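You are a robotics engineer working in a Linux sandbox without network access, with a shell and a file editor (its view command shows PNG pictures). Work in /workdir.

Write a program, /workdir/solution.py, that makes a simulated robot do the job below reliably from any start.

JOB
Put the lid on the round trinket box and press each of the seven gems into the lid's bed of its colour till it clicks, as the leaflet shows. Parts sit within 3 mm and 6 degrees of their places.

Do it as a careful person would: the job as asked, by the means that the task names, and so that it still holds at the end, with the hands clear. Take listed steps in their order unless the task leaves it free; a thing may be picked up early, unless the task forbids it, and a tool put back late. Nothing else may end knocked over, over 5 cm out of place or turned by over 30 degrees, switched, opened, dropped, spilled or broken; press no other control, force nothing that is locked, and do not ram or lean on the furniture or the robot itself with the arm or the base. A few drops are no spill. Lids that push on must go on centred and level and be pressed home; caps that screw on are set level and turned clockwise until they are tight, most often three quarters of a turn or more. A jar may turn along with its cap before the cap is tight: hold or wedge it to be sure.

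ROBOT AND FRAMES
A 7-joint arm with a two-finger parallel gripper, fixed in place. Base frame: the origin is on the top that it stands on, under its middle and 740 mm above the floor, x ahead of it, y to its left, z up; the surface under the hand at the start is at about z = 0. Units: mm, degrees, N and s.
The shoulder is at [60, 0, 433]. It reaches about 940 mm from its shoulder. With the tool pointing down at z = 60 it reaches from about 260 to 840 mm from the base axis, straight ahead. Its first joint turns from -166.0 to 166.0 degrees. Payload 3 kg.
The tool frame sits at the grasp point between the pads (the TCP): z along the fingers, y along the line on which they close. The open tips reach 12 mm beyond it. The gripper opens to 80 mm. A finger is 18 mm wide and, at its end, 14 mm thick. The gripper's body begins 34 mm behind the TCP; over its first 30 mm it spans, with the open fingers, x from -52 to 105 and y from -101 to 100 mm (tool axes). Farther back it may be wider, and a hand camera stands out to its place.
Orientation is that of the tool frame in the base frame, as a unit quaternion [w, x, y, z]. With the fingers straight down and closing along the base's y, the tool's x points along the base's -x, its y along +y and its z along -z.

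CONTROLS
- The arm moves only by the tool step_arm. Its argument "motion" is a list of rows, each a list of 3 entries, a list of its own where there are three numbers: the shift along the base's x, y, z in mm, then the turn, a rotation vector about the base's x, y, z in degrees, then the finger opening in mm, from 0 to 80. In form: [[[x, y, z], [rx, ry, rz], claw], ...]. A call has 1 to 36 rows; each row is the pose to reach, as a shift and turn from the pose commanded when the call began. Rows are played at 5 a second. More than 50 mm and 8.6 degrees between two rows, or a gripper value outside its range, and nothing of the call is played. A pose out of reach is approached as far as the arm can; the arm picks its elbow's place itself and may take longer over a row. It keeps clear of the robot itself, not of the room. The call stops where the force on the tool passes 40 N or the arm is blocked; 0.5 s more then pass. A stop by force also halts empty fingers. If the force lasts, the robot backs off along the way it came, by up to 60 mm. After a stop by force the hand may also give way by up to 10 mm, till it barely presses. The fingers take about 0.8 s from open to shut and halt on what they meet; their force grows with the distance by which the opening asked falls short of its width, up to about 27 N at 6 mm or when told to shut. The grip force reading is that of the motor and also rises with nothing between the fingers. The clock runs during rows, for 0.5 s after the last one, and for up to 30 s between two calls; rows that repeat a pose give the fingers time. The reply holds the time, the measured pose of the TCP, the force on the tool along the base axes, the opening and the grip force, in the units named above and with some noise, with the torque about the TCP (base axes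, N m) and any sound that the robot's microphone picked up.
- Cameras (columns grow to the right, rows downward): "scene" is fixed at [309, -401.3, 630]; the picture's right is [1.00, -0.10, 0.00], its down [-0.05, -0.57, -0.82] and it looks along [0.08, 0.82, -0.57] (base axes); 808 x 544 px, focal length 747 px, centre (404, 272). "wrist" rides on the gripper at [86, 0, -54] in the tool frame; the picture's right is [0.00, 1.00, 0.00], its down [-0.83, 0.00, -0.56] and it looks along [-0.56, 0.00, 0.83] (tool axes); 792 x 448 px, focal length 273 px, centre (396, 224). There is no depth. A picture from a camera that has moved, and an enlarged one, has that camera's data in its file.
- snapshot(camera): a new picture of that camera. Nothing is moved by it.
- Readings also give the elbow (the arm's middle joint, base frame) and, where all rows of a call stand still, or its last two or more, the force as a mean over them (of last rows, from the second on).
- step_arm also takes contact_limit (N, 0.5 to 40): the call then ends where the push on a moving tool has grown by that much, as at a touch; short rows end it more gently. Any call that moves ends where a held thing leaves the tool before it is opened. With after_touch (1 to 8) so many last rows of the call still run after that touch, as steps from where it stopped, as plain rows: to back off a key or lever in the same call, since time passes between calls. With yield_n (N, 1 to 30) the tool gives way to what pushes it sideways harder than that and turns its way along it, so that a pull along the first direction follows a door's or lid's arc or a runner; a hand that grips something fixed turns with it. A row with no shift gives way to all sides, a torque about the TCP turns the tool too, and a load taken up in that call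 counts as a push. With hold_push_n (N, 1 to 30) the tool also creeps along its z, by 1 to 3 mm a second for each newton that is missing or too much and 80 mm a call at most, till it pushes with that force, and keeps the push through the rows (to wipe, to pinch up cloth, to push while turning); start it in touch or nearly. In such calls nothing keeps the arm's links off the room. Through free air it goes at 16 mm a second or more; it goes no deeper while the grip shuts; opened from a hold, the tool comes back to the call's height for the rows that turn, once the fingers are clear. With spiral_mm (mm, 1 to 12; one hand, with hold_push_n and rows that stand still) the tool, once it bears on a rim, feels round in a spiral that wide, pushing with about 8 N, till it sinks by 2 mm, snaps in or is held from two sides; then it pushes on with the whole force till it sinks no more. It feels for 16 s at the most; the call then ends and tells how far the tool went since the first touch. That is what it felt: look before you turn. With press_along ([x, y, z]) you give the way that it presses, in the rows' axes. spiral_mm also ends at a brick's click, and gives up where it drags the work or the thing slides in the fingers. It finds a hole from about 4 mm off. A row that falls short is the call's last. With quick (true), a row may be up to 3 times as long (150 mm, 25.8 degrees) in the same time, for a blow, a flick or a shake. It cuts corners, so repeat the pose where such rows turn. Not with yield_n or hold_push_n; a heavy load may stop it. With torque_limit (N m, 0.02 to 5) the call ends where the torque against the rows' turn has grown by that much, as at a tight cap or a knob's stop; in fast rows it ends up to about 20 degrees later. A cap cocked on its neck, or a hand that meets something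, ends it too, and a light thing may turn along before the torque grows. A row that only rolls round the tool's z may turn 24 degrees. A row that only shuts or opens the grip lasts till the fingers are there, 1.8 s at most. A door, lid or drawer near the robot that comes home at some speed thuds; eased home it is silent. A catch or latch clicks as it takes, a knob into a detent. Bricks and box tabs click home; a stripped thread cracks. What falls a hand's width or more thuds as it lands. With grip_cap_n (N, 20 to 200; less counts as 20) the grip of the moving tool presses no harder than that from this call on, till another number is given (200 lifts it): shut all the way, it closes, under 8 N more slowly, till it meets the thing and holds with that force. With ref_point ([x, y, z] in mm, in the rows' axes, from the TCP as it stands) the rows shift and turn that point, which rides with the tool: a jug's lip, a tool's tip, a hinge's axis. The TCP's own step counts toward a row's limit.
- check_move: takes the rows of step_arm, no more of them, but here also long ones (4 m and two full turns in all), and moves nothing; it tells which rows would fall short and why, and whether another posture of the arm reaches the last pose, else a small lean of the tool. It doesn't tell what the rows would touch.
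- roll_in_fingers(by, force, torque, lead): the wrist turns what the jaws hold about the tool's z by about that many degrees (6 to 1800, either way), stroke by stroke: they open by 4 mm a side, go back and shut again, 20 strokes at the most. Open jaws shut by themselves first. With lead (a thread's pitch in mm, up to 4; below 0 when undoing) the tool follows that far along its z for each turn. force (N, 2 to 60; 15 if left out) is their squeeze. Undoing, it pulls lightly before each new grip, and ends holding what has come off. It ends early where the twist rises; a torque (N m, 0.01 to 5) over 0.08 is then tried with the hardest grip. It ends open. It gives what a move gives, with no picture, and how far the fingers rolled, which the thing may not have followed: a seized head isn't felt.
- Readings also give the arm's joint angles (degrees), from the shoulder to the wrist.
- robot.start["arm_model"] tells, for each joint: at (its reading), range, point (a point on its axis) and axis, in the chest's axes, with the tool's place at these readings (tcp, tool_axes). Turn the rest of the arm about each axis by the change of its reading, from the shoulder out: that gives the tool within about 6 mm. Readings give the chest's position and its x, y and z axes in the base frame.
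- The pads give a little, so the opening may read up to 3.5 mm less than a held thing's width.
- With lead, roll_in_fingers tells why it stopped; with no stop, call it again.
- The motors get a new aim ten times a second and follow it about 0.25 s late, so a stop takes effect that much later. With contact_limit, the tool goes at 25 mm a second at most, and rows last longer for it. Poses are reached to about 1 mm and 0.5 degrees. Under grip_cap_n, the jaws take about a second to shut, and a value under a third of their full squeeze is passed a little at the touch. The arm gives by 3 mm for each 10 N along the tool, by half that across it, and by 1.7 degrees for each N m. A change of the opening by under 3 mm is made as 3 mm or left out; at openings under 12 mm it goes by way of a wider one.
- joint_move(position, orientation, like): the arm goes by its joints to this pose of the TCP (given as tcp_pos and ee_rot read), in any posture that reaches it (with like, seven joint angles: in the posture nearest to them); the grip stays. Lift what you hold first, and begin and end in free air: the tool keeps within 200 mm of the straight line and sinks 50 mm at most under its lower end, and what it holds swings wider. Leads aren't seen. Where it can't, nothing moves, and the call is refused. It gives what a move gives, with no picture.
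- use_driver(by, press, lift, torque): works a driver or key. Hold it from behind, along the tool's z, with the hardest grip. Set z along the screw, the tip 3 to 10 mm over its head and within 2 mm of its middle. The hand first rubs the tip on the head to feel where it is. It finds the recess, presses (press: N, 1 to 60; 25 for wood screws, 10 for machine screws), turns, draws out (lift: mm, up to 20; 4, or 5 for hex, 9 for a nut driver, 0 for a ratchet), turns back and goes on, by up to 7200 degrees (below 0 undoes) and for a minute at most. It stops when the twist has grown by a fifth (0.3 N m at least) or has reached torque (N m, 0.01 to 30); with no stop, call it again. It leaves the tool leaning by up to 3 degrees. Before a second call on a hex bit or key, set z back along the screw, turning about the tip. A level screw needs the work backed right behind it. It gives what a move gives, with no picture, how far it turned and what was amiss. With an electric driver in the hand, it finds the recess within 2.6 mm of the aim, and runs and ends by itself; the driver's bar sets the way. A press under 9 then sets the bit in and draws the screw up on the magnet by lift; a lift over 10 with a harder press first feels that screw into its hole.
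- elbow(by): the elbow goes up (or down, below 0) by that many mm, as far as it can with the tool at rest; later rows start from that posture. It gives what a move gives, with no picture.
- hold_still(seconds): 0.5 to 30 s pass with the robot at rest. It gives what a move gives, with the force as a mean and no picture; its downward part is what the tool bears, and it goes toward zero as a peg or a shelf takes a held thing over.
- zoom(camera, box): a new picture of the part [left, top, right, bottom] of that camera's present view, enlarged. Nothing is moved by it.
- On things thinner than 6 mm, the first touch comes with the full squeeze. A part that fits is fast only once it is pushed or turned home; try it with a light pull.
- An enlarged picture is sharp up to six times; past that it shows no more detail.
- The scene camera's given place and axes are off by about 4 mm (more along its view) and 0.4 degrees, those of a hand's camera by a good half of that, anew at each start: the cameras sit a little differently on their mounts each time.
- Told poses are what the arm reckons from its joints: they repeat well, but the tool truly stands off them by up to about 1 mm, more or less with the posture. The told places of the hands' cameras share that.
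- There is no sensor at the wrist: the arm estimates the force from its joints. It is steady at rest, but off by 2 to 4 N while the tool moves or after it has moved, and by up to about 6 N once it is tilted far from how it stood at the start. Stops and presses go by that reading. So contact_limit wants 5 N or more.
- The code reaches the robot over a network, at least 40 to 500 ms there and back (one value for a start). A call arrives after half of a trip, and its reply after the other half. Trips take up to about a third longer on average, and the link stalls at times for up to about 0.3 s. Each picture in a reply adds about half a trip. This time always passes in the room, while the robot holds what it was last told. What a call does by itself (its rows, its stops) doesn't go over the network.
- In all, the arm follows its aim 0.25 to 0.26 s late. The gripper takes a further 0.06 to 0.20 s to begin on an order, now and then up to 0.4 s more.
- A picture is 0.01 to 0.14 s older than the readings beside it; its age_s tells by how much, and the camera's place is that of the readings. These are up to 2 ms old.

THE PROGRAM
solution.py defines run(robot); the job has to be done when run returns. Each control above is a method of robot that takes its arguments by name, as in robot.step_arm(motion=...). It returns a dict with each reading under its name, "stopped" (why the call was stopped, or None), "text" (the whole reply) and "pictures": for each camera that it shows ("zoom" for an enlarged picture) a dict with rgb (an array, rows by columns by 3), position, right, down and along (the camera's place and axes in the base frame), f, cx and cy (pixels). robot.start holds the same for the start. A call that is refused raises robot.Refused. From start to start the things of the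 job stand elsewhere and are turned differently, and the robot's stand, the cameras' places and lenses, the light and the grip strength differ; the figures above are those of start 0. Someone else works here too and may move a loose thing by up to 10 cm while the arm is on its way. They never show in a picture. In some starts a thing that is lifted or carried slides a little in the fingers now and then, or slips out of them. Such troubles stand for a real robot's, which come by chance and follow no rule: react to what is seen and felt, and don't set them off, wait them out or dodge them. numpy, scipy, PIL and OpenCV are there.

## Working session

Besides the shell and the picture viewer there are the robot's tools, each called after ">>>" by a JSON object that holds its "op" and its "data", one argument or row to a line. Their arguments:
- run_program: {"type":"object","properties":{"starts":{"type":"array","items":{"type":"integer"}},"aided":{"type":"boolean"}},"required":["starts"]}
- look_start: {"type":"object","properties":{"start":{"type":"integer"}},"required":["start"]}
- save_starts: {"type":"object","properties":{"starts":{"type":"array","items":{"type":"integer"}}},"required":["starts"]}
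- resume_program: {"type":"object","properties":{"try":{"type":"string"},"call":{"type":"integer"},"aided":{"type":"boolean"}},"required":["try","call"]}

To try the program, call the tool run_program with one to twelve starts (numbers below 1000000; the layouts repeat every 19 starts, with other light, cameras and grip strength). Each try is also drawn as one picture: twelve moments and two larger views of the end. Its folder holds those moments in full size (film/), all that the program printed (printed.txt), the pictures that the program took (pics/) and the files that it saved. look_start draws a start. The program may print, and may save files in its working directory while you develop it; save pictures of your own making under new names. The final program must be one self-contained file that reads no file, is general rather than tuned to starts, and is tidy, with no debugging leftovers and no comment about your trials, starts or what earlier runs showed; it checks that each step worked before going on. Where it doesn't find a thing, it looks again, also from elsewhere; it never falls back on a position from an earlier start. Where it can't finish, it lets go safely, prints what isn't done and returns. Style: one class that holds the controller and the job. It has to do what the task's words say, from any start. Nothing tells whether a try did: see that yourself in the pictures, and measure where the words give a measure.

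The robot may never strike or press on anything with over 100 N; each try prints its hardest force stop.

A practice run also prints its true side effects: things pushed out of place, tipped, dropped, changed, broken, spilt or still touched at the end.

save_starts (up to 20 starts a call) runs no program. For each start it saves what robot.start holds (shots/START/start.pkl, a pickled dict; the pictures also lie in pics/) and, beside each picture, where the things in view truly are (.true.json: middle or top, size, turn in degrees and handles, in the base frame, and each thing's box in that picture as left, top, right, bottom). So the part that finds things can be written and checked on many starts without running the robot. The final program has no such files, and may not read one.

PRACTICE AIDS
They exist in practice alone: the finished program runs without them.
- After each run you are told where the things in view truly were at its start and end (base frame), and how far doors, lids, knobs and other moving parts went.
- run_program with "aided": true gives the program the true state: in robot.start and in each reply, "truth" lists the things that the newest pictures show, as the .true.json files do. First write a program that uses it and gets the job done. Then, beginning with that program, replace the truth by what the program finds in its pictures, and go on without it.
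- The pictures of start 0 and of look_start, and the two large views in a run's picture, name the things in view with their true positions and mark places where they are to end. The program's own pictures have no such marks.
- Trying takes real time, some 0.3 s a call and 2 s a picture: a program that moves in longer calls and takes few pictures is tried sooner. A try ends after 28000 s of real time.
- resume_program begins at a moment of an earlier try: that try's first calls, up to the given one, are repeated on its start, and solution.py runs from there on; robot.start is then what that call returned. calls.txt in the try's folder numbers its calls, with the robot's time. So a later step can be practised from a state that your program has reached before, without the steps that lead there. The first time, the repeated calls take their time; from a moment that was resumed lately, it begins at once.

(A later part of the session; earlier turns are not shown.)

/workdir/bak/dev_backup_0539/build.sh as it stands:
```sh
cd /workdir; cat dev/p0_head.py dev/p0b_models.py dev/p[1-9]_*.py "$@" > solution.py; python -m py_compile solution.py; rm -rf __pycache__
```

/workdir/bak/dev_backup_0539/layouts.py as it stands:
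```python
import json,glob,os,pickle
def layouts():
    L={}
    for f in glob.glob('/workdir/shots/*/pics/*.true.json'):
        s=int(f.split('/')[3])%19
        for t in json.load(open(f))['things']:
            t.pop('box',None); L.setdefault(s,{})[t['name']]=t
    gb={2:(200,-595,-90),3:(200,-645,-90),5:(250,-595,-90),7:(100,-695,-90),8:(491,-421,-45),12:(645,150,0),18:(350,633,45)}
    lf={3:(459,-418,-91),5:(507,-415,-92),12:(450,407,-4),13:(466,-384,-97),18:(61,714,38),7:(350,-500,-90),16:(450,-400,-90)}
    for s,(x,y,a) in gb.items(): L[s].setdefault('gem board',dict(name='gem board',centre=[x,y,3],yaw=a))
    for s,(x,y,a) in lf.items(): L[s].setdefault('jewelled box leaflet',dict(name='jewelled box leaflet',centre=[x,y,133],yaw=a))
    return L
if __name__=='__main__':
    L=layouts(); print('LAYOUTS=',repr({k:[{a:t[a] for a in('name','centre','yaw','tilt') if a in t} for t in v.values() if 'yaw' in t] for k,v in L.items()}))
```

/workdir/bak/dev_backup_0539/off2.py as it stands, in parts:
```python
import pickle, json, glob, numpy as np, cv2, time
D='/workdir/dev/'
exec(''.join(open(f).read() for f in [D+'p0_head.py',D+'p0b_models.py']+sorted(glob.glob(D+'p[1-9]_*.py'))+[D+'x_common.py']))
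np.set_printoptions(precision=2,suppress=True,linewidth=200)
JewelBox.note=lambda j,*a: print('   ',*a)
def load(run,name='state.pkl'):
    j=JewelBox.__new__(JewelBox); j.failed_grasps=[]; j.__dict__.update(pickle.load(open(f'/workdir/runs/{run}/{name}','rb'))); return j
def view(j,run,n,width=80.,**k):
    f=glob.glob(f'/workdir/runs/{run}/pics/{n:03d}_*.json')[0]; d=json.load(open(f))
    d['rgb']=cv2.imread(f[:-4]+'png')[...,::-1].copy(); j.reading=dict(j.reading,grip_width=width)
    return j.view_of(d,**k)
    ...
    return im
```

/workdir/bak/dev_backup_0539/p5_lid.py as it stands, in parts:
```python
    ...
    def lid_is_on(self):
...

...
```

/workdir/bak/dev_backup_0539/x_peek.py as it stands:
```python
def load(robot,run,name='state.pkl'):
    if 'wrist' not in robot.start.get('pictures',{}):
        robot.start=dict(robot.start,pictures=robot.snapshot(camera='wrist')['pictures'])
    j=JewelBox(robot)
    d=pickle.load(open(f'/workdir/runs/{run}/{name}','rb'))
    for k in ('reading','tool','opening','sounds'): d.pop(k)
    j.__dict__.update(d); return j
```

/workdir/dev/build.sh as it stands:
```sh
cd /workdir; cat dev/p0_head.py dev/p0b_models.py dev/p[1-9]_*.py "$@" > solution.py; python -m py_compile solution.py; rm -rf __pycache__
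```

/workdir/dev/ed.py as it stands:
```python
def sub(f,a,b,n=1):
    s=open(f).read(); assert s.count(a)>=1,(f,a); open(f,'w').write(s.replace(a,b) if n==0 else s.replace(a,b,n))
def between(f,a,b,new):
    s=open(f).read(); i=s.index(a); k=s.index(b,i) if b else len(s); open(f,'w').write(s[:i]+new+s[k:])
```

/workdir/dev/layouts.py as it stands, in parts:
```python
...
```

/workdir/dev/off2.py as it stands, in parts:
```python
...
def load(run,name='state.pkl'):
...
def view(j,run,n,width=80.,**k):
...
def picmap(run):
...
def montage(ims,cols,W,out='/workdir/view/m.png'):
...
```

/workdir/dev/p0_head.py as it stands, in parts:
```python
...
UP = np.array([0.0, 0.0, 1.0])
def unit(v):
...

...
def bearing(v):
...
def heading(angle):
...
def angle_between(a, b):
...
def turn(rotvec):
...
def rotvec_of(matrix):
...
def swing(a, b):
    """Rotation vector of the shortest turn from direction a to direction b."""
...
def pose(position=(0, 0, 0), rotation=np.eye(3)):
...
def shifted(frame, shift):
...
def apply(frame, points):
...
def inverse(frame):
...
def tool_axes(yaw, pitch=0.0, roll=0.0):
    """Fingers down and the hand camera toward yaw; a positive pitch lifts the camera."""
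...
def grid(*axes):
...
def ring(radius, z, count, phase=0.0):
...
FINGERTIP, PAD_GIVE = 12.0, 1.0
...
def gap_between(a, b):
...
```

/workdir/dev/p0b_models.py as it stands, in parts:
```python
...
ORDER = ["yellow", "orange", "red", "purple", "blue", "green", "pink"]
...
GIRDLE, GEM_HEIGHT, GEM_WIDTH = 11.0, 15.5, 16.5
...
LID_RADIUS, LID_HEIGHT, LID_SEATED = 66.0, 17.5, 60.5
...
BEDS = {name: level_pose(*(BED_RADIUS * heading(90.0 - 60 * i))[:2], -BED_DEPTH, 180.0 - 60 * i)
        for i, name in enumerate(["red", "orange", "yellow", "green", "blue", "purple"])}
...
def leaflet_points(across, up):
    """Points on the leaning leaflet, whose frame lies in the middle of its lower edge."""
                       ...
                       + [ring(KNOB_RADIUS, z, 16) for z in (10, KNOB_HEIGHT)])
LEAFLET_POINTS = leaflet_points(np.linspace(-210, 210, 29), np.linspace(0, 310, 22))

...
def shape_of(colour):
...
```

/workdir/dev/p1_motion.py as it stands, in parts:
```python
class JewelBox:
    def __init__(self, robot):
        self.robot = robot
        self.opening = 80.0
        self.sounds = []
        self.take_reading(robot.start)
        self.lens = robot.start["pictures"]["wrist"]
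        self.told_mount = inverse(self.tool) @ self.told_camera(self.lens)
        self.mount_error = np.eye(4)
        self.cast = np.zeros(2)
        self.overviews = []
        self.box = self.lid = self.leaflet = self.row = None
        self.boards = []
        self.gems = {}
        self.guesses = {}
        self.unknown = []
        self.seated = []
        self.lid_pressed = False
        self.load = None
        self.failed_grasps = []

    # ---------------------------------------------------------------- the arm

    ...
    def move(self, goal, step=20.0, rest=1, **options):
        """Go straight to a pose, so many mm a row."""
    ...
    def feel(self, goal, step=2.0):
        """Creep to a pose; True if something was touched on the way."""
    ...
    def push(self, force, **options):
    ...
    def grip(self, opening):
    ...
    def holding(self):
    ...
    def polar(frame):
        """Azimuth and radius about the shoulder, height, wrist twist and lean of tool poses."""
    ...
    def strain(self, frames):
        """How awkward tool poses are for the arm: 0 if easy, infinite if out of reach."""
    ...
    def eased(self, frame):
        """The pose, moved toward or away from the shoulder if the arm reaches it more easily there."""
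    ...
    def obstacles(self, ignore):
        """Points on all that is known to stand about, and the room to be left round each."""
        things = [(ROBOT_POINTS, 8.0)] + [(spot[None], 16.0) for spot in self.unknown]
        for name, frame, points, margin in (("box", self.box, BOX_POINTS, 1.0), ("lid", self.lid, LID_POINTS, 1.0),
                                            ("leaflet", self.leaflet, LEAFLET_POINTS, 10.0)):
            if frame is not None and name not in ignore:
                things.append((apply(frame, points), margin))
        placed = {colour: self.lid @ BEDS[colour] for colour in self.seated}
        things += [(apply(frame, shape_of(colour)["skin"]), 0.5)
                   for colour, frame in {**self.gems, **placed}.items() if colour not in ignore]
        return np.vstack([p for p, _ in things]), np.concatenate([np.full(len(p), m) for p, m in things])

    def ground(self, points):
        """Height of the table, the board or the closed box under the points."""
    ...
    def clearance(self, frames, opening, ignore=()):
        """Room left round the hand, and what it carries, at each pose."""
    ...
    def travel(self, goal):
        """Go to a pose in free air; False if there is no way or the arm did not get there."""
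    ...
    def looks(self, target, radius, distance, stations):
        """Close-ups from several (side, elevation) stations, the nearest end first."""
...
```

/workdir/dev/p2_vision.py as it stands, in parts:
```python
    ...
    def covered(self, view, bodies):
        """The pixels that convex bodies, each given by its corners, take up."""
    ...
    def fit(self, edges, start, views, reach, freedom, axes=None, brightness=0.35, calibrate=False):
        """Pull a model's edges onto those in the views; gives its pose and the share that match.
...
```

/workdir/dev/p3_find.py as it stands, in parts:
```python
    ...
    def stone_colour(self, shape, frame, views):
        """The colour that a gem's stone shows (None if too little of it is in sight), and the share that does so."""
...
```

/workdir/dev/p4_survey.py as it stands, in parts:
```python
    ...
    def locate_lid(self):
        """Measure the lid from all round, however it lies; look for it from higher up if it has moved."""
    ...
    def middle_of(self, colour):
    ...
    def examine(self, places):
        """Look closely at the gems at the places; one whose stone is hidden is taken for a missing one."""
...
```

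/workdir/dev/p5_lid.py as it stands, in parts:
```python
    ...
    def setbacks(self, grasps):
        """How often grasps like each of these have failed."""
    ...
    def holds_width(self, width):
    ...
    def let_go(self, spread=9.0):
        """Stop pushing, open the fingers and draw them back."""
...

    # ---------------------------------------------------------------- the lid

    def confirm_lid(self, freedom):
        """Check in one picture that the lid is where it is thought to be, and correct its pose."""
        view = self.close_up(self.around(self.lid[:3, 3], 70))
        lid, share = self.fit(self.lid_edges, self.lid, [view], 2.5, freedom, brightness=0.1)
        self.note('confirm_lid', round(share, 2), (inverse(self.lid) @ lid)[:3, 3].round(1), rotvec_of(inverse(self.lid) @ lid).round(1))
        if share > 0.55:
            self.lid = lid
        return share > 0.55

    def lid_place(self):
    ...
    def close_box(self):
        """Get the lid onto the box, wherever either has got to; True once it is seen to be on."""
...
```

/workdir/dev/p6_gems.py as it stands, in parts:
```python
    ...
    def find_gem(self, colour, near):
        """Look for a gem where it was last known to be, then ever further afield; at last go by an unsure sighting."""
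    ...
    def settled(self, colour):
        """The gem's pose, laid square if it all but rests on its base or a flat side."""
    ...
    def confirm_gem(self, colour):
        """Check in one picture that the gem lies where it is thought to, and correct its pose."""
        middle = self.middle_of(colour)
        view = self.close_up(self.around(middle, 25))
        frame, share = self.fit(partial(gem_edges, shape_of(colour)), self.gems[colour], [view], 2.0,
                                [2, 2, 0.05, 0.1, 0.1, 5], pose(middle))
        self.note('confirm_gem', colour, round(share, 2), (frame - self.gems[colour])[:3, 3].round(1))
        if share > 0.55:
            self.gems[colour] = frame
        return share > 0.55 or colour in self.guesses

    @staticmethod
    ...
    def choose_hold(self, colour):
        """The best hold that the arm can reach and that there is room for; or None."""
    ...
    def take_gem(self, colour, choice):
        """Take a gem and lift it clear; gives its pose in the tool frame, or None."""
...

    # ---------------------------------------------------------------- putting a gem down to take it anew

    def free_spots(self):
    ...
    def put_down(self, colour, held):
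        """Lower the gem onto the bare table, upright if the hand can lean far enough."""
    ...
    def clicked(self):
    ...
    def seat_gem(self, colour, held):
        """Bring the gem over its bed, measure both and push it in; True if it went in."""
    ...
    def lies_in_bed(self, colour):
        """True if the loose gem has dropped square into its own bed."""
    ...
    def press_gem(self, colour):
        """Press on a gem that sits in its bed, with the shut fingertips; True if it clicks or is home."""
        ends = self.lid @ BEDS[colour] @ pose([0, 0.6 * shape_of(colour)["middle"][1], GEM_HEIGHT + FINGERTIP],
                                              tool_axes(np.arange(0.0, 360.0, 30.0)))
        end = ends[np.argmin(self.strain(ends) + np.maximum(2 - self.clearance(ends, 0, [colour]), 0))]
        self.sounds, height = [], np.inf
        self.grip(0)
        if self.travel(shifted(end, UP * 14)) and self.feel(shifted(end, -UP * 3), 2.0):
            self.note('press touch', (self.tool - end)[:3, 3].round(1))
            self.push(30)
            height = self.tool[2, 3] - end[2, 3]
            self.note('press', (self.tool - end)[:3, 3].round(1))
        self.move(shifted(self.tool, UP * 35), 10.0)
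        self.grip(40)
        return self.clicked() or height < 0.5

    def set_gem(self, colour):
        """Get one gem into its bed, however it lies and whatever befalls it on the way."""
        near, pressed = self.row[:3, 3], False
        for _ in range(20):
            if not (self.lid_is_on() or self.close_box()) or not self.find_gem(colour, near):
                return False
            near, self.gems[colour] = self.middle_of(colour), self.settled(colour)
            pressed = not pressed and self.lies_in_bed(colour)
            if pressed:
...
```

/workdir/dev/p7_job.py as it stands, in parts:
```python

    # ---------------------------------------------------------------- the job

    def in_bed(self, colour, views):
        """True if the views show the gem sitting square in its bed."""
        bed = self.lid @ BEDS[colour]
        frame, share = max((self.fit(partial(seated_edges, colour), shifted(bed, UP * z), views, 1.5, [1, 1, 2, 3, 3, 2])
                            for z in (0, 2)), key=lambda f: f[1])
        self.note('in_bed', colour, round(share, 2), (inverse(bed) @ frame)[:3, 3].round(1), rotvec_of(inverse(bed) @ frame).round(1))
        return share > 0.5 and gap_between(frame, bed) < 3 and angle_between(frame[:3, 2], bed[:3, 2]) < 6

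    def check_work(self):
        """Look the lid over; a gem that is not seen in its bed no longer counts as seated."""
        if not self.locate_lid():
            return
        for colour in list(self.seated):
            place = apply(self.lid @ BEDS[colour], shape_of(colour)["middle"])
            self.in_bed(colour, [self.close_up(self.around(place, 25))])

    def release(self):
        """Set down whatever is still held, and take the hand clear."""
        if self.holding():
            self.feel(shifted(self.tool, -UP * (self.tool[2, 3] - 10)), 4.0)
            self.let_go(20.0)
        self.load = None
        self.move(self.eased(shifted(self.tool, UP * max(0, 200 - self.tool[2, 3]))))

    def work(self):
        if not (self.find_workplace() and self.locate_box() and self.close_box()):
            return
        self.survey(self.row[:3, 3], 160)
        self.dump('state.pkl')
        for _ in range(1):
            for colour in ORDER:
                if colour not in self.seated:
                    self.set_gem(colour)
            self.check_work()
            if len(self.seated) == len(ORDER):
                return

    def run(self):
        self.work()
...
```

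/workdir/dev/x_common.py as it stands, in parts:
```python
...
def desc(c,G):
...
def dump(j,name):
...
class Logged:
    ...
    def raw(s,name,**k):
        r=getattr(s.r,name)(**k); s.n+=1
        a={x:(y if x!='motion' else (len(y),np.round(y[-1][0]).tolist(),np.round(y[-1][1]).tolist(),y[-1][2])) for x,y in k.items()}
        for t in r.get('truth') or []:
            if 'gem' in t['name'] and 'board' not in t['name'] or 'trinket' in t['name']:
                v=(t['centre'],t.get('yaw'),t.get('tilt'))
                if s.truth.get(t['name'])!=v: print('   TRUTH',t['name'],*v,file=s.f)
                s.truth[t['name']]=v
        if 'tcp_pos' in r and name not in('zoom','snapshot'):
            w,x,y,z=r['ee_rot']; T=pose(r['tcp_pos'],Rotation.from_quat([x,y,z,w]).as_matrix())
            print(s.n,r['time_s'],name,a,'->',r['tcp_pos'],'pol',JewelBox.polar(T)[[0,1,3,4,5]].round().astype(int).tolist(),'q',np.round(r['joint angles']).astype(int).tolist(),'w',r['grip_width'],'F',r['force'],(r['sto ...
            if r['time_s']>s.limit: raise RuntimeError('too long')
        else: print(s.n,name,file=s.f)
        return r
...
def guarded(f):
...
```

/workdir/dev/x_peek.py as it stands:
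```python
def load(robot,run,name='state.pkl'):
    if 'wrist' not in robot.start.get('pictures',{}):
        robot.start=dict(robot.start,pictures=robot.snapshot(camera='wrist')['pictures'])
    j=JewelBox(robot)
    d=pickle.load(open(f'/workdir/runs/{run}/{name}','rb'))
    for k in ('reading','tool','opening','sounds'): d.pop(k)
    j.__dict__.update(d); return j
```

```bash
cd /workdir; cat > dev/t15.py <<'E'
exec(open('/workdir/dev/off2.py').read())
ims=[]
for run,st,call,col in (('023_start3','drop_254.pkl',265,'purple'),('023_start12','drop_258.pkl',281,'purple')):
    j=load(run,st)
    m=picmap(run); c=[c for c in m if c>=call-2][:1]
    print(c)
    v=view(j,run,m[c[0]],width=33)
    im=v['rgb'].copy(); im[j.covered(v,v['blockers'])]//=2
    ims.append(im)
montage(ims,2,700)
E
python dev/t15.py; grep -E "^26[2-7] " runs/023_start3/log.txt | cut -c1-200
```

```text
[264]
[281]
262 zoom
263 472.5 step_arm {'motion': (9, [-35.0, 17.0, -32.0], [0.0, -0.0, -39.0], np.float64(31.78392117234033))} -> [211.5, -448.0, 115.5] pol [-71, 473, 46, 0, 0] q [-71, 27, 0, 140, 1, 13, -92] w 32.3 F 
264 zoom
265 475.0 step_arm {'motion': (9, [35.0, -17.0, 32.0], [-0.0, -0.0, 39.0], 80.0)} -> [246.6, -465.2, 147.9] pol [-68, 501, 82, 0, 0] q [-76, 24, 7, 136, -8, 20, -121] w 79.9 F [-0.3, 0.2, 1.2]   
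266 zoom
267 478.9 step_arm {'motion': (16, [-68.0, 33.0, -30.0], [0.0, 0.0, -85.0], 80.0)} -> [178.5, -431.8, 117.3] pol [-75, 448, 4, 0, 0] q [-66, 25, -6, 144, 14, 11, -59] w 79.9 F [0.5, -0.6, 2.8]   
```

View /workdir/view/m.png

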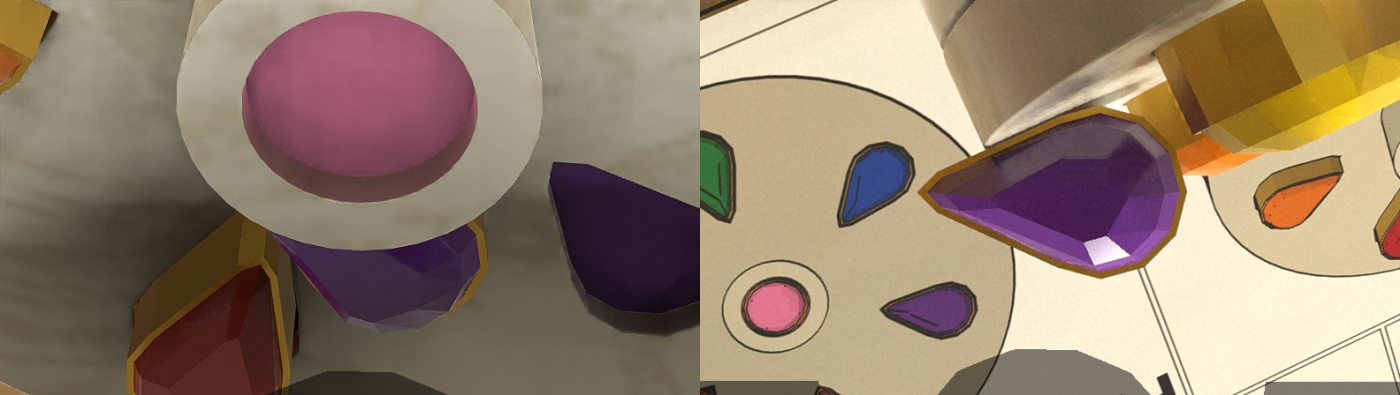

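View /workdir/start0/pics/000_scene.png

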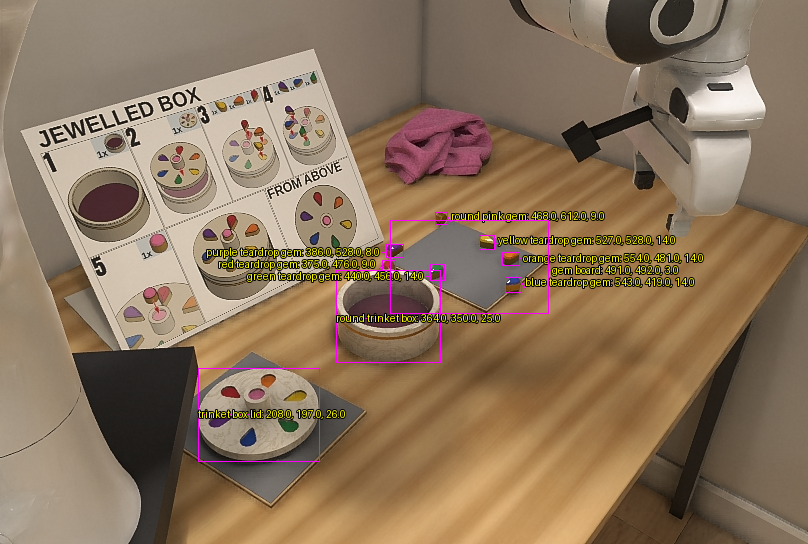

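```bash
cd /workdir; ls runs/023_start5 runs/023_start5/film view | head -70; cat runs/023_start5/printed.txt | tail -5
```

```text
runs/023_start5:
calls.txt
drop_162.pkl
drop_207.pkl
drop_232.pkl
drop_36.pkl
drop_366.pkl
drop_469.pkl
drop_487.pkl
drop_57.pkl
film
film.png
log.txt
notes.txt
pics
printed.txt
solution.py
state.pkl

runs/023_start5/film:
00_0s.png
01_44s.png
02_89s.png
03_132s.png
04_194s.png
05_272s.png
06_341s.png
07_472s.png
08_655s.png
09_813s.png
10_959s.png
11_1089s.png

view:
a.png
b.png
m.png
m0.png
m1.png
m2.png
r024.png
r045.png
Not done: the purple gem is not in its bed.
```

```bash
cd /workdir; cat > dev/t15.py <<'E'
exec(open('/workdir/dev/off2.py').read())
for run,st,p in (('023_start5','drop_366.pkl',[406,-288.4,7.8]),('023_start12','drop_394.pkl',[672.5,319.7,9.1])):
    j=load(run,st)
    print(apply(inverse(j.leaflet),[p,j.box[:3,3],j.row[:3,3]]), apply(inverse(j.row),[j.leaflet[:3,3],j.box[:3,3]]), bearing(j.leaflet[:3,0])-bearing(j.row[:3,0]))
E
python dev/t15.py; cat dev/t14.py; python - <<'E'
import json
d=json.load(open('/workdir/shots/5/pics/000_scene.true.json')) if False else None
import glob
print(glob.glob('/workdir/shots/5/*'),glob.glob('/workdir/shots/5/pics/*'))
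E
```

```text
[[-122.58   -8.43    7.8 ]
 [  -0.58 -169.51    0.  ]
 [ 186.61 -152.93    0.  ]] [[-182.47  157.85    0.  ]
 [-187.57  -11.58    0.  ]] -1.5259976612106385
[[ 227.71   23.29    9.1 ]
 [  11.94 -125.26    0.  ]
 [ 204.65 -145.85    0.  ]] [[-195.48  157.94    0.  ]
 [-191.13   32.18    0.  ]] -3.4604369713036394
exec(open('/workdir/dev/off2.py').read())
import sys; sys.path.insert(0,'/workdir/dev')
from layouts import layouts
L=layouts(); done=set()
for d in sorted(glob.glob('/workdir/runs/*_start*'),reverse=True):
    n=int(d.split('start')[1]); fs=sorted(glob.glob(d+'/pics/*_wrist.json'))[1:3]
    if n in done or len(fs)<2: continue
    P=[]
    for f in fs:
        p=json.load(open(f)); p['rgb']=cv2.imread(f[:-4]+'png')[...,::-1].copy(); P.append(p)
    if min(p['position'][2] for p in P)<440: continue
    done.add(n)
    j=load('022_start12'); j.reading=dict(j.reading,grip_width=80.); j.mount_error=np.eye(4); j.box=j.lid=j.leaflet=None
    out=[]; j.note=lambda *a: out.extend(a)
    T=L[n%19]; mid=np.array(T['round trinket box']['centre'])*[1,1,0]
    ok=j.read_overviews(P,mid+[30,30,0])
    lf=T['jewelled box leaflet']; c=np.array(lf['centre'][:2])-98*heading(lf['yaw']+90.)[:2]
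    print(d.split('/')[-1],ok,*[np.round(o,2) if not isinstance(o,str) else '' for o in out],'| err',ok and ((j.leaflet[:2,3]-c).round(),round(wrap(bearing(j.leaflet[:3,0])-lf['yaw'])),(j.box[:2,3]-mid[:2]).round()))
['/workdir/shots/5/start.pkl', '/workdir/shots/5/pics'] ['/workdir/shots/5/pics/000_wrist.true.json', '/workdir/shots/5/pics/000_scene.png', '/workdir/shots/5/pics/000_wrist.json', '/workdir/shots/5/pics/000_scene.json', '/workdir/shots/5/pics/000_scene.true.json', '/workdir/shots/5/pics/000_wrist.png']
```

View /workdir/runs/023_start5/film/11_1089s.png

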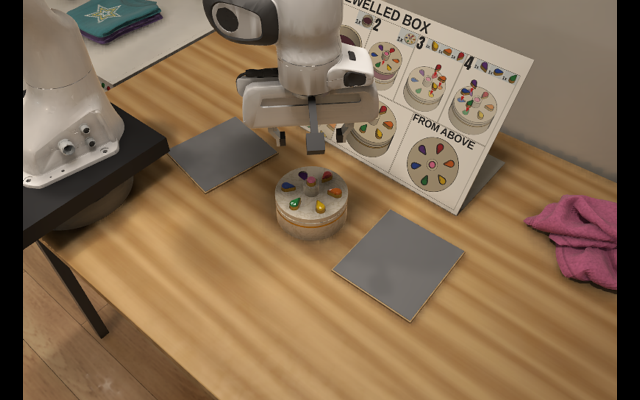

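```bash
cd /workdir; python - <<'E'
import sys; sys.path.insert(0,'dev')
from ed import *
sub('dev/p0b_models.py',"LEAFLET_POINTS = leaflet_points(np.linspace(-210, 210, 29), np.linspace(0, 310, 22))",
"LEAFLET_POINTS = np.vstack([leaflet_points(np.linspace(-210, 210, 71), np.arange(0, 40, 6)),\n                            leaflet_points(np.linspace(-210, 210, 29), np.linspace(45, 310, 19))])")
sub('dev/p1_motion.py','''("leaflet", self.leaflet, LEAFLET_POINTS, 10.0)):''','''("leaflet", self.leaflet, LEAFLET_POINTS, np.minimum(LEAFLET_POINTS[:, 2] / 8 - 1, 10))):''')
E
cat > dev/t16.py <<'E'
exec(open('/workdir/dev/off2.py').read())
import sys
j=load(sys.argv[1],sys.argv[2]); j.load=None; j.unknown=[]
rng=np.random.default_rng(1)
col=sys.argv[3]; sh=shape_of(col); j.gems.pop(col,None)
if col in j.seated: j.seated.remove(col)
def rand_gem(p):
    kind=rng.choice(['up','side','down'],p=[.35,.5,.15])
    R=np.eye(3) if kind=='up' else turn([180,0,0]) if kind=='down' else turn(swing(sh['sides'][rng.integers(2)],-UP))
    R=turn(UP*rng.uniform(0,360))@R
    G=pose(p-R@sh['middle'],R); S=apply(G,sh['skin'])
    return shifted(G,UP*(j.ground(S).max()-S[:,2].min()+0.2)),kind
def test(name,gen,n):
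    bad=[];t=time.time();costs=[]
    for i in range(n):
        G,k=gen(); j.gems[col]=G
        c=j.choose_hold(col)
        if c is None: bad.append((k,apply(inverse(j.leaflet),j.middle_of(col)).round().tolist()))
    print(name,len(bad),'/',n,round((time.time()-t)/n,1),'s',bad,flush=True)
def at_leaflet():
    G,k=rand_gem(apply(j.leaflet,[rng.uniform(-200,200),-20,0]))
    S=apply(inverse(j.leaflet)@G,sh['skin']); d=(S[:,2]*158/265-S[:,1]).min()-rng.uniform(-2,3)
    return shifted(G,j.leaflet[:3,1]*d),k
def at_box():
    u=heading(rng.uniform(0,360))
    G,k=rand_gem(j.box[:3,3]+85*u); S=apply(G,sh['skin'])-j.box[:3,3]
    return shifted(G,-u*(np.hypot(S[:,0],S[:,1]).min()-66-rng.uniform(0,6))),k
def on_lid():
    pts=j.obstacles([col])[0]; pts=pts[(pts[:,2]>62)&(np.linalg.norm((pts-j.lid[:3,3])[:,:2],axis=1)<70)]
    while True:
        G,k=rand_gem(j.lid[:3,3]+rng.uniform(22,58)*heading(rng.uniform(0,360)))
        S=apply(G,sh['skin'])
        H=ConvexHull(S).equations
        if S[:,2].min()>55 and ((pts@H[:,:3].T+H[:,3]).max(1)>0.5).all(): return G,k
test('leaflet',at_leaflet,20); test('box',at_box,20); test('lid',on_lid,20)
E
(timeout 550 python dev/t16.py 023_start5 drop_366.pkl purple > /tmp/a.txt &  timeout 550 python dev/t16.py 023_start5 drop_469.pkl pink > /tmp/b.txt; wait); cat /tmp/a.txt /tmp/b.txt
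```

```text
leaflet 9 / 20 1.1 s [(np.str_('down'), [5.0, -11.0, 8.0]), (np.str_('up'), [-39.0, -14.0, 8.0]), (np.str_('up'), [16.0, -15.0, 8.0]), (np.str_('up'), [6.0, -11.0, 8.0]), (np.str_('down'), [45.0, -5.0, 8.0]), (np.str_('up'), [-16.0, -12.0, 8.0]), (np.str_('up'), [37.0, -11.0, 8.0]), (np.str_('side'), [4.0, -11.0, 7.0]), (np.str_('up'), [-11.0, -9.0, 8.0])]
box 7 / 20 1.0 s [(np.str_('up'), [-54.0, -227.0, 8.0]), (np.str_('up'), [-47.0, -235.0, 8.0]), (np.str_('side'), [-52.0, -108.0, 7.0]), (np.str_('side'), [-69.0, -218.0, 7.0]), (np.str_('side'), [-80.0, -196.0, 7.0]), (np.str_('side'), [10.0, -87.0, 7.0]), (np.str_('side'), [-79.0, -203.0, 7.0])]
lid 1 / 20 0.4 s [(np.str_('side'), [25.0, -170.0, 67.0])]
leaflet 11 / 20 2.5 s [(np.str_('down'), [5.0, -8.0, 8.0]), (np.str_('up'), [-39.0, -9.0, 8.0]), (np.str_('side'), [-88.0, -7.0, 9.0]), (np.str_('up'), [16.0, -11.0, 8.0]), (np.str_('up'), [6.0, -10.0, 8.0]), (np.str_('down'), [45.0, -6.0, 8.0]), (np.str_('up'), [-16.0, -10.0, 8.0]), (np.str_('up'), [37.0, -8.0, 8.0]), (np.str_('side'), [4.0, -8.0, 9.0]), (np.str_('up'), [-11.0, -9.0, 8.0]), (np.str_('side'), [56.0, -6.0, 9.0])]
box 7 / 20 2.6 s [(np.str_('up'), [-52.0, -225.0, 8.0]), (np.str_('up'), [-45.0, -232.0, 8.0]), (np.str_('down'), [-31.0, -243.0, 8.0]), (np.str_('side'), [-68.0, -217.0, 9.0]), (np.str_('side'), [-78.0, -195.0, 9.0]), (np.str_('side'), [9.0, -92.0, 9.0]), (np.str_('side'), [-76.0, -202.0, 9.0])]
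lid 6 / 20 1.3 s [(np.str_('down'), [-16.0, -142.0, 69.0]), (np.str_('side'), [-17.0, -153.0, 69.0]), (np.str_('side'), [25.0, -170.0, 69.0]), (np.str_('up'), [-12.0, -150.0, 68.0]), (np.str_('side'), [14.0, -202.0, 69.0]), (np.str_('side'), [-23.0, -204.0, 69.0])]
```

```bash
cd /workdir; cp dev/p*.py bak/ 2>/dev/null; python - <<'E'
import sys; sys.path.insert(0,'dev')
from ed import *
sub('dev/p1_motion.py',"        self.failed_grasps = []\n","        self.failed_grasps = []\n        self.doubted = None\n")
sub('dev/p5_lid.py','''    # ---------------------------------------------------------------- the lid
''','''    def accept(self, frame, share):
        """Trust a pose that a picture bears out, or one that was doubted before and then measured anew."""
        trusted = share > 0.55 or self.doubted is not None and gap_between(frame, self.doubted) < 1.5
        self.doubted = None if trusted else frame
        return trusted

    # ---------------------------------------------------------------- the lid
''')
sub('dev/p5_lid.py','''            self.lid = lid
        return share > 0.55
''','''            self.lid = lid
        return self.accept(self.lid, share)
''')
sub('dev/p6_gems.py',"        return share > 0.55 or colour in self.guesses\n","        return self.accept(self.gems[colour], share) or colour in self.guesses\n")
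sub('dev/p6_gems.py','''            self.push(30)
''','''            for force in (20, 28):
                if not self.clicked():
                    self.push(force)
''')
sub('dev/p6_gems.py','''    # ---------------------------------------------------------------- putting a gem down to take it anew
''','''    # ---------------------------------------------------------------- sliding a gem that cannot be gripped

    def ways_out(self, colour):
        """Level shifts that take a gem past its neighbours to a more open place, the best first."""
        middle = self.middle_of(colour)
        points = self.obstacles([colour])[0]
        points = points[(points[:, 2] > middle[2] - 4) & (np.linalg.norm(points - middle, axis=1) < 200)]
        q = grid(np.arange(0, 360, 15), [18, 30, 50, 80])
        shifts = heading(q[:, 0]) * q[:, 1:]
        paths = middle + shifts[:, None] * np.linspace(0, 1.2, 13)[:, None]
        gaps = np.linalg.norm((paths[:, :, None] - points)[..., :2], axis=-1)
        nearest, steps = gaps.min(2, initial=200), np.diff(self.ground(paths), axis=1)
        free = (nearest.min(1) > np.minimum(nearest[:, 0] - 2, 10)) & np.all((steps <= 0) & (steps > -10), 1)
        crowding = np.log(np.exp(-gaps[:, 10] / 30).sum(1) + 1) + q[:, 1] / 150
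        return [shifts[i] for i in np.argsort(crowding) if free[i]]

    def strokes(self, colour):
        """Strokes of the shut fingertips, as (start, end), that push a gem from behind or else drag it by its top."""
        top = np.r_[self.middle_of(colour)[:2], apply(self.gems[colour], shape_of(colour)["skin"])[:, 2].max()]
        axes = tool_axes(*grid(np.arange(0, 360, 15), [-20, -10, 0, 10, 20, 35], [-24, -12, 0, 12, 24]).T)
        ways = self.ways_out(colour)
        for bite, run_up, aside in ((6, 30, 10), (0, 0, 5)):
            tips = top - bite * UP + np.vstack([np.zeros(3), ring(aside, 0, 8)])
            tools = pose(tips[:, None] - FINGERTIP * axes[:, :, 2], axes).reshape(-1, 4, 4)
            cost = (angle_between(tools[:, :3, 2], -UP) + 15 * self.strain(tools) + 40 * self.setbacks(tools)
                    + np.repeat(np.linalg.norm((tips - top)[:, :2], axis=1), len(axes)))
            tools = tools[np.argsort(cost)[:np.isfinite(cost).sum()]]
            tools = tools[self.clearance(tools, 0, [colour]) > 0.5][:150] if len(tools) else tools
            for shift in ways if len(tools) else ():
                starts, ends = shifted(tools, -run_up * unit(shift)), shifted(tools, shift - 0.6 * run_up * unit(shift))
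                room = np.min([self.clearance(part, 0, [colour])
                               for part in (starts, ends, (starts + ends) / 2, shifted(starts, 20 * UP))], 0)
                for i in np.nonzero((room > 0.5) & np.isfinite(self.strain(starts) + self.strain(ends)))[0][:1]:
                    yield tools[i], starts[i], ends[i]

    def slide_gem(self, colour):
        """Slide a hemmed-in gem to where it can be gripped; gives the place that it was sent to, or None."""
        self.grip(0)
        for tool, start, end in itertools.islice(self.strokes(colour), 4):
            self.failed_grasps.append(tool)
            self.note('stroke', start[:3, 3].round(), (end - start)[:3, 3].round(), self.polar(start)[3:].round())
            if self.travel(shifted(start, UP * 20)):
                self.feel(shifted(start, -UP * 2 * (gap_between(tool, start) < 1)), 2.0)
                self.note('stroke down', (self.tool - start)[:3, 3].round(1))
                self.move(shifted(self.tool, (end - start)[:3, 3]), 5.0, contact_limit=14)
                place = self.middle_of(colour) + (self.tool - start)[:3, 3] * [1, 1, 0] - 0.4 * (tool - start)[:3, 3]
                self.move(shifted(self.tool, UP * 25), 8.0)
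                return place
        return None

    # ---------------------------------------------------------------- putting a gem down to take it anew
''')
between('dev/p6_gems.py','    def set_gem(self, colour):',None,'''    def carry_gem(self, colour, choice):
        """Take a gem and seat it, or else put it down; gives whether it is seated, and where it was let go."""
        place = self.middle_of(colour)
        held = self.take_gem(colour, choice)
        if held is None:
            return False, place
        done = choice["seats"] and self.holds_width(GEM_WIDTH) and self.seat_gem(colour, held)
        if self.holding() and not done:
            self.put_down(colour, held)
        place = apply(self.tool @ held, shape_of(colour)["middle"])
        place[2] = self.ground(place) + 8
        self.let_go()
        return done and (self.clicked() or self.press_gem(colour)), place

    def set_gem(self, colour):
        """Get one gem into its bed, however it lies and whatever befalls it on the way."""
        near, pressed = self.row[:3, 3], False
        for _ in range(20):
            if not (self.lid_is_on() or self.close_box()) or not self.find_gem(colour, near):
                return False
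            near, self.gems[colour] = self.middle_of(colour), self.settled(colour)
            pressed = not pressed and self.lies_in_bed(colour)
            choice = None if pressed else self.choose_hold(colour)
            self.note('==', desc(colour, self.gems[colour]), 'press' if pressed else None if choice is None else self.info)
            if pressed:
                done = self.press_gem(colour)
            elif choice is not None:
                done, near = self.carry_gem(colour, choice)
            else:
                done, near = False, self.slide_gem(colour)
            if near is None:
                return False
            self.gems.pop(colour, None)
            self.guesses.pop(colour, None)
            if done:
                self.seated.append(colour)
                return True
            if np.linalg.norm((near - self.lid[:3, 3])[:2]) < LID_RADIUS + 30:
                self.locate_lid()
            self.examine([near])
        return False
''')
open('dev/p7_job.py','w').write('''
    # ---------------------------------------------------------------- the job

    def is_home(self, colour, views):
        """True if the views show a gem of that colour square and deep in its bed."""
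        bed = self.lid @ BEDS[colour]
        frame, share = max((self.fit(partial(seated_edges, colour), shifted(bed, UP * z), views, 1.5, [1, 1, 2, 1, 1, 1])
                            for z in (0, 2)), key=lambda f: f[1])
        seen = self.stone_colour(shape_of(colour), frame, views)[0]
        self.note('is_home', colour, seen, round(share, 2), (inverse(bed) @ frame)[:3, 3].round(1), rotvec_of(inverse(bed) @ frame).round(1))
        return share > 0.45 and gap_between(frame, bed) < 1.4 and (seen == colour or colour == "pink")

    def check_gems(self):
        """Look the lid over; a gem that is not seen home in its bed no longer counts as seated."""
        views = self.looks(self.lid[:3, 3], 72, 200, [(110, 55), (200, 55), (290, 55)]) if self.seated else []
        if len(views) > 1:
            self.lid = self.fit(self.lid_edges, self.lid, views, 2.0, [2, 2, 2, 1, 1, 2], brightness=0.1)[0]
            self.seated = [colour for colour in self.seated if self.is_home(colour, views)]

    def release(self):
        """Set down whatever is still held, and take the hand clear."""
        if self.holding():
            self.feel(shifted(self.tool, -UP * (self.tool[2, 3] - 10)), 4.0)
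            self.let_go(20.0)
        self.load = None
        self.move(self.eased(shifted(self.tool, UP * max(0, 200 - self.tool[2, 3]))))

    def attempt(self, step, *arguments):
        """Run a step; if it breaks off, free the hand and count it as failed."""
        try:
            return step(*arguments)
        except (self.robot.Refused, RuntimeError, ValueError) as error:
            print(f"{step.__name__} broke off: {error}")
            self.release()
            return False

    def work(self):
        """Close the box and seat the gems in the leaflet's order, then go over what the last look finds amiss."""
        if not (self.attempt(self.find_workplace) and self.attempt(self.locate_box)):
            return
        for _ in range(4):
            if not self.attempt(self.close_box):
                continue
            self.attempt(self.check_gems)
            left = [colour for colour in ORDER if colour not in self.seated]
            if not left:
                return
            for colour in left:
                self.dump(f'state_{colour}.pkl')
                self.attempt(self.set_gem, colour)

    def run(self):
        self.work()
        self.release()
        undone = [] if self.lid_is_on() else ["the lid is not on the box"]
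        undone += [f"the {colour} gem is not in its bed" for colour in ORDER if colour not in self.seated]
        print("Not done: " + "; ".join(undone) + "." if undone else "The lid is on and all seven gems are in their beds.")


def run(robot):
    JewelBox(robot).run()
''')
sub('dev/x_common.py',"raise RuntimeError('too long')","raise KeyError('too long')")
sub('dev/t16.py',"        if c is None: bad.append((k,apply(inverse(j.leaflet),j.middle_of(col)).round().tolist()))",
"""        if c is None:
            t1=time.time(); s=next(j.strokes(col),None); t1=round(time.time()-t1,1)
            if s is not None:
                tool,a,b=s; sh_=(b-a)[:3,3]-0.4*(tool-a)[:3,3]; p=apply(inverse(j.leaflet),j.middle_of(col)).round().tolist()
                j.gems[col]=shifted(G,sh_)
                print('  ',k,p,'drag' if gap_between(tool,a)<1 else 'push',(sh_@j.leaflet[:3,:3]).round(),j.polar(a)[3:].round(),'hold after',j.choose_hold(col) is not None,t1,flush=True)
            else: bad.append((str(k),apply(inverse(j.leaflet),j.middle_of(col)).round().tolist(),t1))""")
E
(timeout 550 python dev/t16.py 023_start5 drop_366.pkl purple > /tmp/a.txt 2>&1 &  timeout 550 python dev/t16.py 023_start5 drop_469.pkl pink > /tmp/b.txt 2>&1; wait); cat /tmp/a.txt /tmp/b.txt
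```

```text
   up [-39.0, -14.0, 8.0] drag [-18.  -1.   0.] [-27.  21. -12.] hold after True 5.0
   up [37.0, -11.0, 8.0] push [-18.  -1.   0.] [ 26.   5. -19.] hold after False 2.9
leaflet 7 / 20 3.6 s [('down', [5.0, -11.0, 8.0], 4.8), ('up', [16.0, -15.0, 8.0], 5.5), ('up', [6.0, -11.0, 8.0], 4.8), ('down', [45.0, -5.0, 8.0], 6.2), ('up', [-16.0, -12.0, 8.0], 4.8), ('side', [4.0, -11.0, 7.0], 4.9), ('up', [-11.0, -9.0, 8.0], 4.8)]
   up [-54.0, -227.0, 8.0] push [-71.  37.   0.] [-28.   4. -26.] hold after True 2.3
   up [-47.0, -235.0, 8.0] push [-78.  18.   0.] [  3.   1. -23.] hold after True 2.5
   side [-52.0, -108.0, 7.0] push [-76. -23.   0.] [ 12. -12.  20.] hold after True 3.0
   side [-69.0, -218.0, 7.0] push [-71.  37.   0.] [-30.   4. -26.] hold after True 2.4
   side [-80.0, -196.0, 7.0] push [  3. -80.   0.] [-62. -13.   9.] hold after True 2.2
   side [10.0, -87.0, 7.0] push [-80.  -3.   0.] [13.  0. 20.] hold after True 3.4
   side [-79.0, -203.0, 7.0] push [  3. -80.   0.] [-63. -15.  21.] hold after True 2.0
box 0 / 20 2.0 s []
   side [25.0, -170.0, 67.0] drag [30.  1.  0.] [-68.  -0.  -0.] hold after True 4.0
lid 0 / 20 0.6 s []
   side [-88.0, -7.0, 9.0] drag [-54. -59.   0.] [ -2.   0. -10.] hold after True 7.4
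   down [45.0, -6.0, 8.0] push [-18.  -1.   0.] [ 26.   5. -19.] hold after False 2.9
   side [56.0, -6.0, 9.0] push [-17.  -5.   0.] [ 24.  -7. -22.] hold after False 3.1
leaflet 8 / 20 6.0 s [('down', [5.0, -8.0, 8.0], 5.5), ('up', [-39.0, -9.0, 8.0], 5.0), ('up', [16.0, -11.0, 8.0], 5.3), ('up', [6.0, -10.0, 8.0], 5.0), ('up', [-16.0, -10.0, 8.0], 5.0), ('up', [37.0, -8.0, 8.0], 5.8), ('side', [4.0, -8.0, 9.0], 5.2), ('up', [-11.0, -9.0, 8.0], 5.1)]
   up [-52.0, -225.0, 8.0] push [-71.  37.   0.] [-42.  -3. -26.] hold after True 2.4
   up [-45.0, -232.0, 8.0] push [-78.  18.   0.] [  2.   1. -23.] hold after True 2.7
   down [-31.0, -243.0, 8.0] push [-80.  -3.   0.] [ 32.   0. -20.] hold after True 3.3
   side [-68.0, -217.0, 9.0] push [-59.  54.   0.] [-29.   4. -26.] hold after True 2.7
   side [-78.0, -195.0, 9.0] push [-11. -49.   0.] [ 85. -30.  21.] hold after True 2.5
   side [9.0, -92.0, 9.0] push [-80.  -3.   0.] [14.  0. 20.] hold after True 3.4
   side [-76.0, -202.0, 9.0] push [-37.  34.   0.] [-47.  -3. -26.] hold after True 2.4
box 0 / 20 3.7 s []
   down [-16.0, -142.0, 69.0] drag [-27.  14.   0.] [-88.  -0.  -0.] hold after True 6.4
   side [-17.0, -153.0, 69.0] push [-30.  -1.   0.] [ 4.  0. -0.] hold after True 2.6
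   side [25.0, -170.0, 69.0] drag [30.  1.  0.] [-83.  -0.  -0.] hold after True 4.7
   up [-12.0, -150.0, 68.0] drag [-27.  14.   0.] [48.  0.  0.] hold after True 6.0
   side [14.0, -202.0, 69.0] drag [ 10. -15.   0.] [-64.  -0.  -0.] hold after True 4.2
   side [-23.0, -204.0, 69.0] drag [ -8. -16.   0.] [-51.   0.  -0.] hold after True 4.0
lid 0 / 20 2.6 s []
```

```bash
cd /workdir; python - <<'E'
import sys; sys.path.insert(0,'dev')
from ed import *
sub('dev/p1_motion.py',"np.minimum(LEAFLET_POINTS[:, 2] / 8 - 1, 10)","LEAFLET_POINTS[:, 2] / 25 - 1")
sub('dev/p6_gems.py',"[-20, -10, 0, 10, 20, 35], [-24","[-20, -10, 0, 5, 10, 20, 35], [-24")
sub('dev/p6_gems.py',"(0, 0, 5)):","(0, 0, 7)):")
sub('dev/t16.py',"; test('box',at_box,20); test('lid',on_lid,20)","\nif len(sys.argv)<5: test('box',at_box,20); test('lid',on_lid,20)")
E
(timeout 550 python dev/t16.py 023_start5 drop_366.pkl purple x > /tmp/a.txt 2>&1 &  timeout 550 python dev/t16.py 023_start5 drop_469.pkl pink x > /tmp/b.txt 2>&1; wait); cat /tmp/a.txt /tmp/b.txt
```

```text
   down [5.0, -11.0, 8.0] drag [ -8. -16.   0.] [-146.   -1.  -23.] hold after False 4.8
   up [16.0, -15.0, 8.0] drag [  5. -17.   0.] [145.  10. -24.] hold after False 5.4
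   up [6.0, -11.0, 8.0] drag [-12. -13.   0.] [-146.   -1.  -23.] hold after False 5.2
   down [45.0, -5.0, 8.0] push [-18.  -1.   0.] [ 24.  -9. -13.] hold after False 3.2
   up [-16.0, -12.0, 8.0] drag [-68. -42.   0.] [-147.   -1.  -23.] hold after True 5.6
   side [4.0, -11.0, 7.0] drag [ -8. -16.   0.] [-146.   -1.  -23.] hold after False 5.0
   up [-11.0, -9.0, 8.0] drag [-68. -42.   0.] [-147.   -1.  -23.] hold after True 4.9
leaflet 0 / 20 3.1 s []
   up [-39.0, -9.0, 8.0] push [18.  1.  0.] [-16.  -3. -10.] hold after False 3.2
   side [-88.0, -7.0, 9.0] drag [-37. -71.   0.] [-3.  0. -0.] hold after True 7.8
   up [6.0, -10.0, 8.0] drag [-12. -13.   0.] [-146.   -1.  -23.] hold after False 5.5
   up [-16.0, -10.0, 8.0] drag [  1. -18.   0.] [-147.   -1.  -23.] hold after False 5.3
   up [37.0, -8.0, 8.0] push [-18.  -1.   0.] [ 26.   5. -19.] hold after False 3.2
   up [-11.0, -9.0, 8.0] drag [ -4. -18.   0.] [-147.   -1.  -23.] hold after False 5.1
leaflet 3 / 20 5.8 s [('down', [5.0, -8.0, 8.0], 5.0), ('up', [16.0, -11.0, 8.0], 5.8), ('side', [4.0, -8.0, 9.0], 5.7)]
```

```bash
cd /workdir; cat > dev/x_t.py <<'E'
def run(robot):
    j=load(robot,'023_start5','drop_366.pkl'); j.robot=Logged(robot,9000); j.doubted=None; j.load=None
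    def go():
        j.examine([np.array([406,-288.4,8])])
        S=JewelBox.strokes
        for mode in ('drag','push','drag'):
            j.strokes=lambda c: (s for s in S(j,c) if (gap_between(s[0],s[1])<1)==(mode=='drag'))
            j.note('==',mode,desc('purple',j.gems['purple']))
            near=j.slide_gem('purple'); j.note('sent to',near)
            j.gems.pop('purple'); j.examine([near])
            j.find_gem('purple',near)
        del j.strokes
        j.set_gem('purple'); j.locate_lid(); j.check_gems(); j.note(j.seated)
    guarded(go)
E
sh dev/build.sh dev/x_common.py dev/x_peek.py dev/x_t.py
```

```text
(no output)
```

>>> {"op": "resume_program", "data": {
  "try": "023_start5",
  "call": 424,
  "aided": true
}}

```text
start 5: the program ran to its end; ended at 1141 s after 112 calls; force stops 1, the hardest at 40 N; side effects: none; picture: runs/024_start5/film.png
truly, at the start (base frame, mm): round trinket box middle [240.0, -405.0, 25.0], turned -90.0 degrees; trinket box lid middle [250.0, -151.0, 26.0], turned -101.0 degrees; red teardrop gem middle [300.0, -558.0, 14.0], turned -81.0 degrees; orange teardrop gem middle [322.0, -646.0, 14.0], turned 63.0 degrees; yellow teardrop gem middle [244.0, -685.0, 9.0], turned 19.0 degrees; green teardrop gem middle [206.0, -644.0, 14.0], turned 111.0 degrees; blue teardrop gem middle [164.0, -655.0, 14.0], turned -163.0 degrees; purple teardrop gem middle [339.0, -596.0, 14.0], turned -16.0 degrees; round pink gem middle [185.0, -574.0, 14.0], turned -147.0 degrees
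truly, at the end (base frame, mm): round trinket box middle [240.0, -405.0, 25.0], turned -90.0 degrees; trinket box lid middle [241.0, -406.0, 63.0], turned -90.0 degrees; red teardrop gem middle [283.0, -406.0, 64.0], turned -90.0 degrees; orange teardrop gem middle [264.0, -443.0, 64.0], turned -90.0 degrees; yellow teardrop gem middle [218.0, -443.0, 64.0], turned -91.0 degrees; green teardrop gem middle [206.0, -644.0, 14.0], turned 111.0 degrees; blue teardrop gem middle [164.0, -655.0, 14.0], turned -163.0 degrees; purple teardrop gem middle [264.0, -368.0, 64.0], turned -90.0 degrees; round pink gem middle [185.0, -574.0, 14.0], turned -147.0 degrees; gem board middle [250.0, -595.0, 3.0], turned -90.0 degrees; jewelled box leaflet middle [508.0, -415.0, 133.0], turned -92.0 degrees; lid board middle [250.0, -151.0, 3.0], turned -101.0 degrees
```

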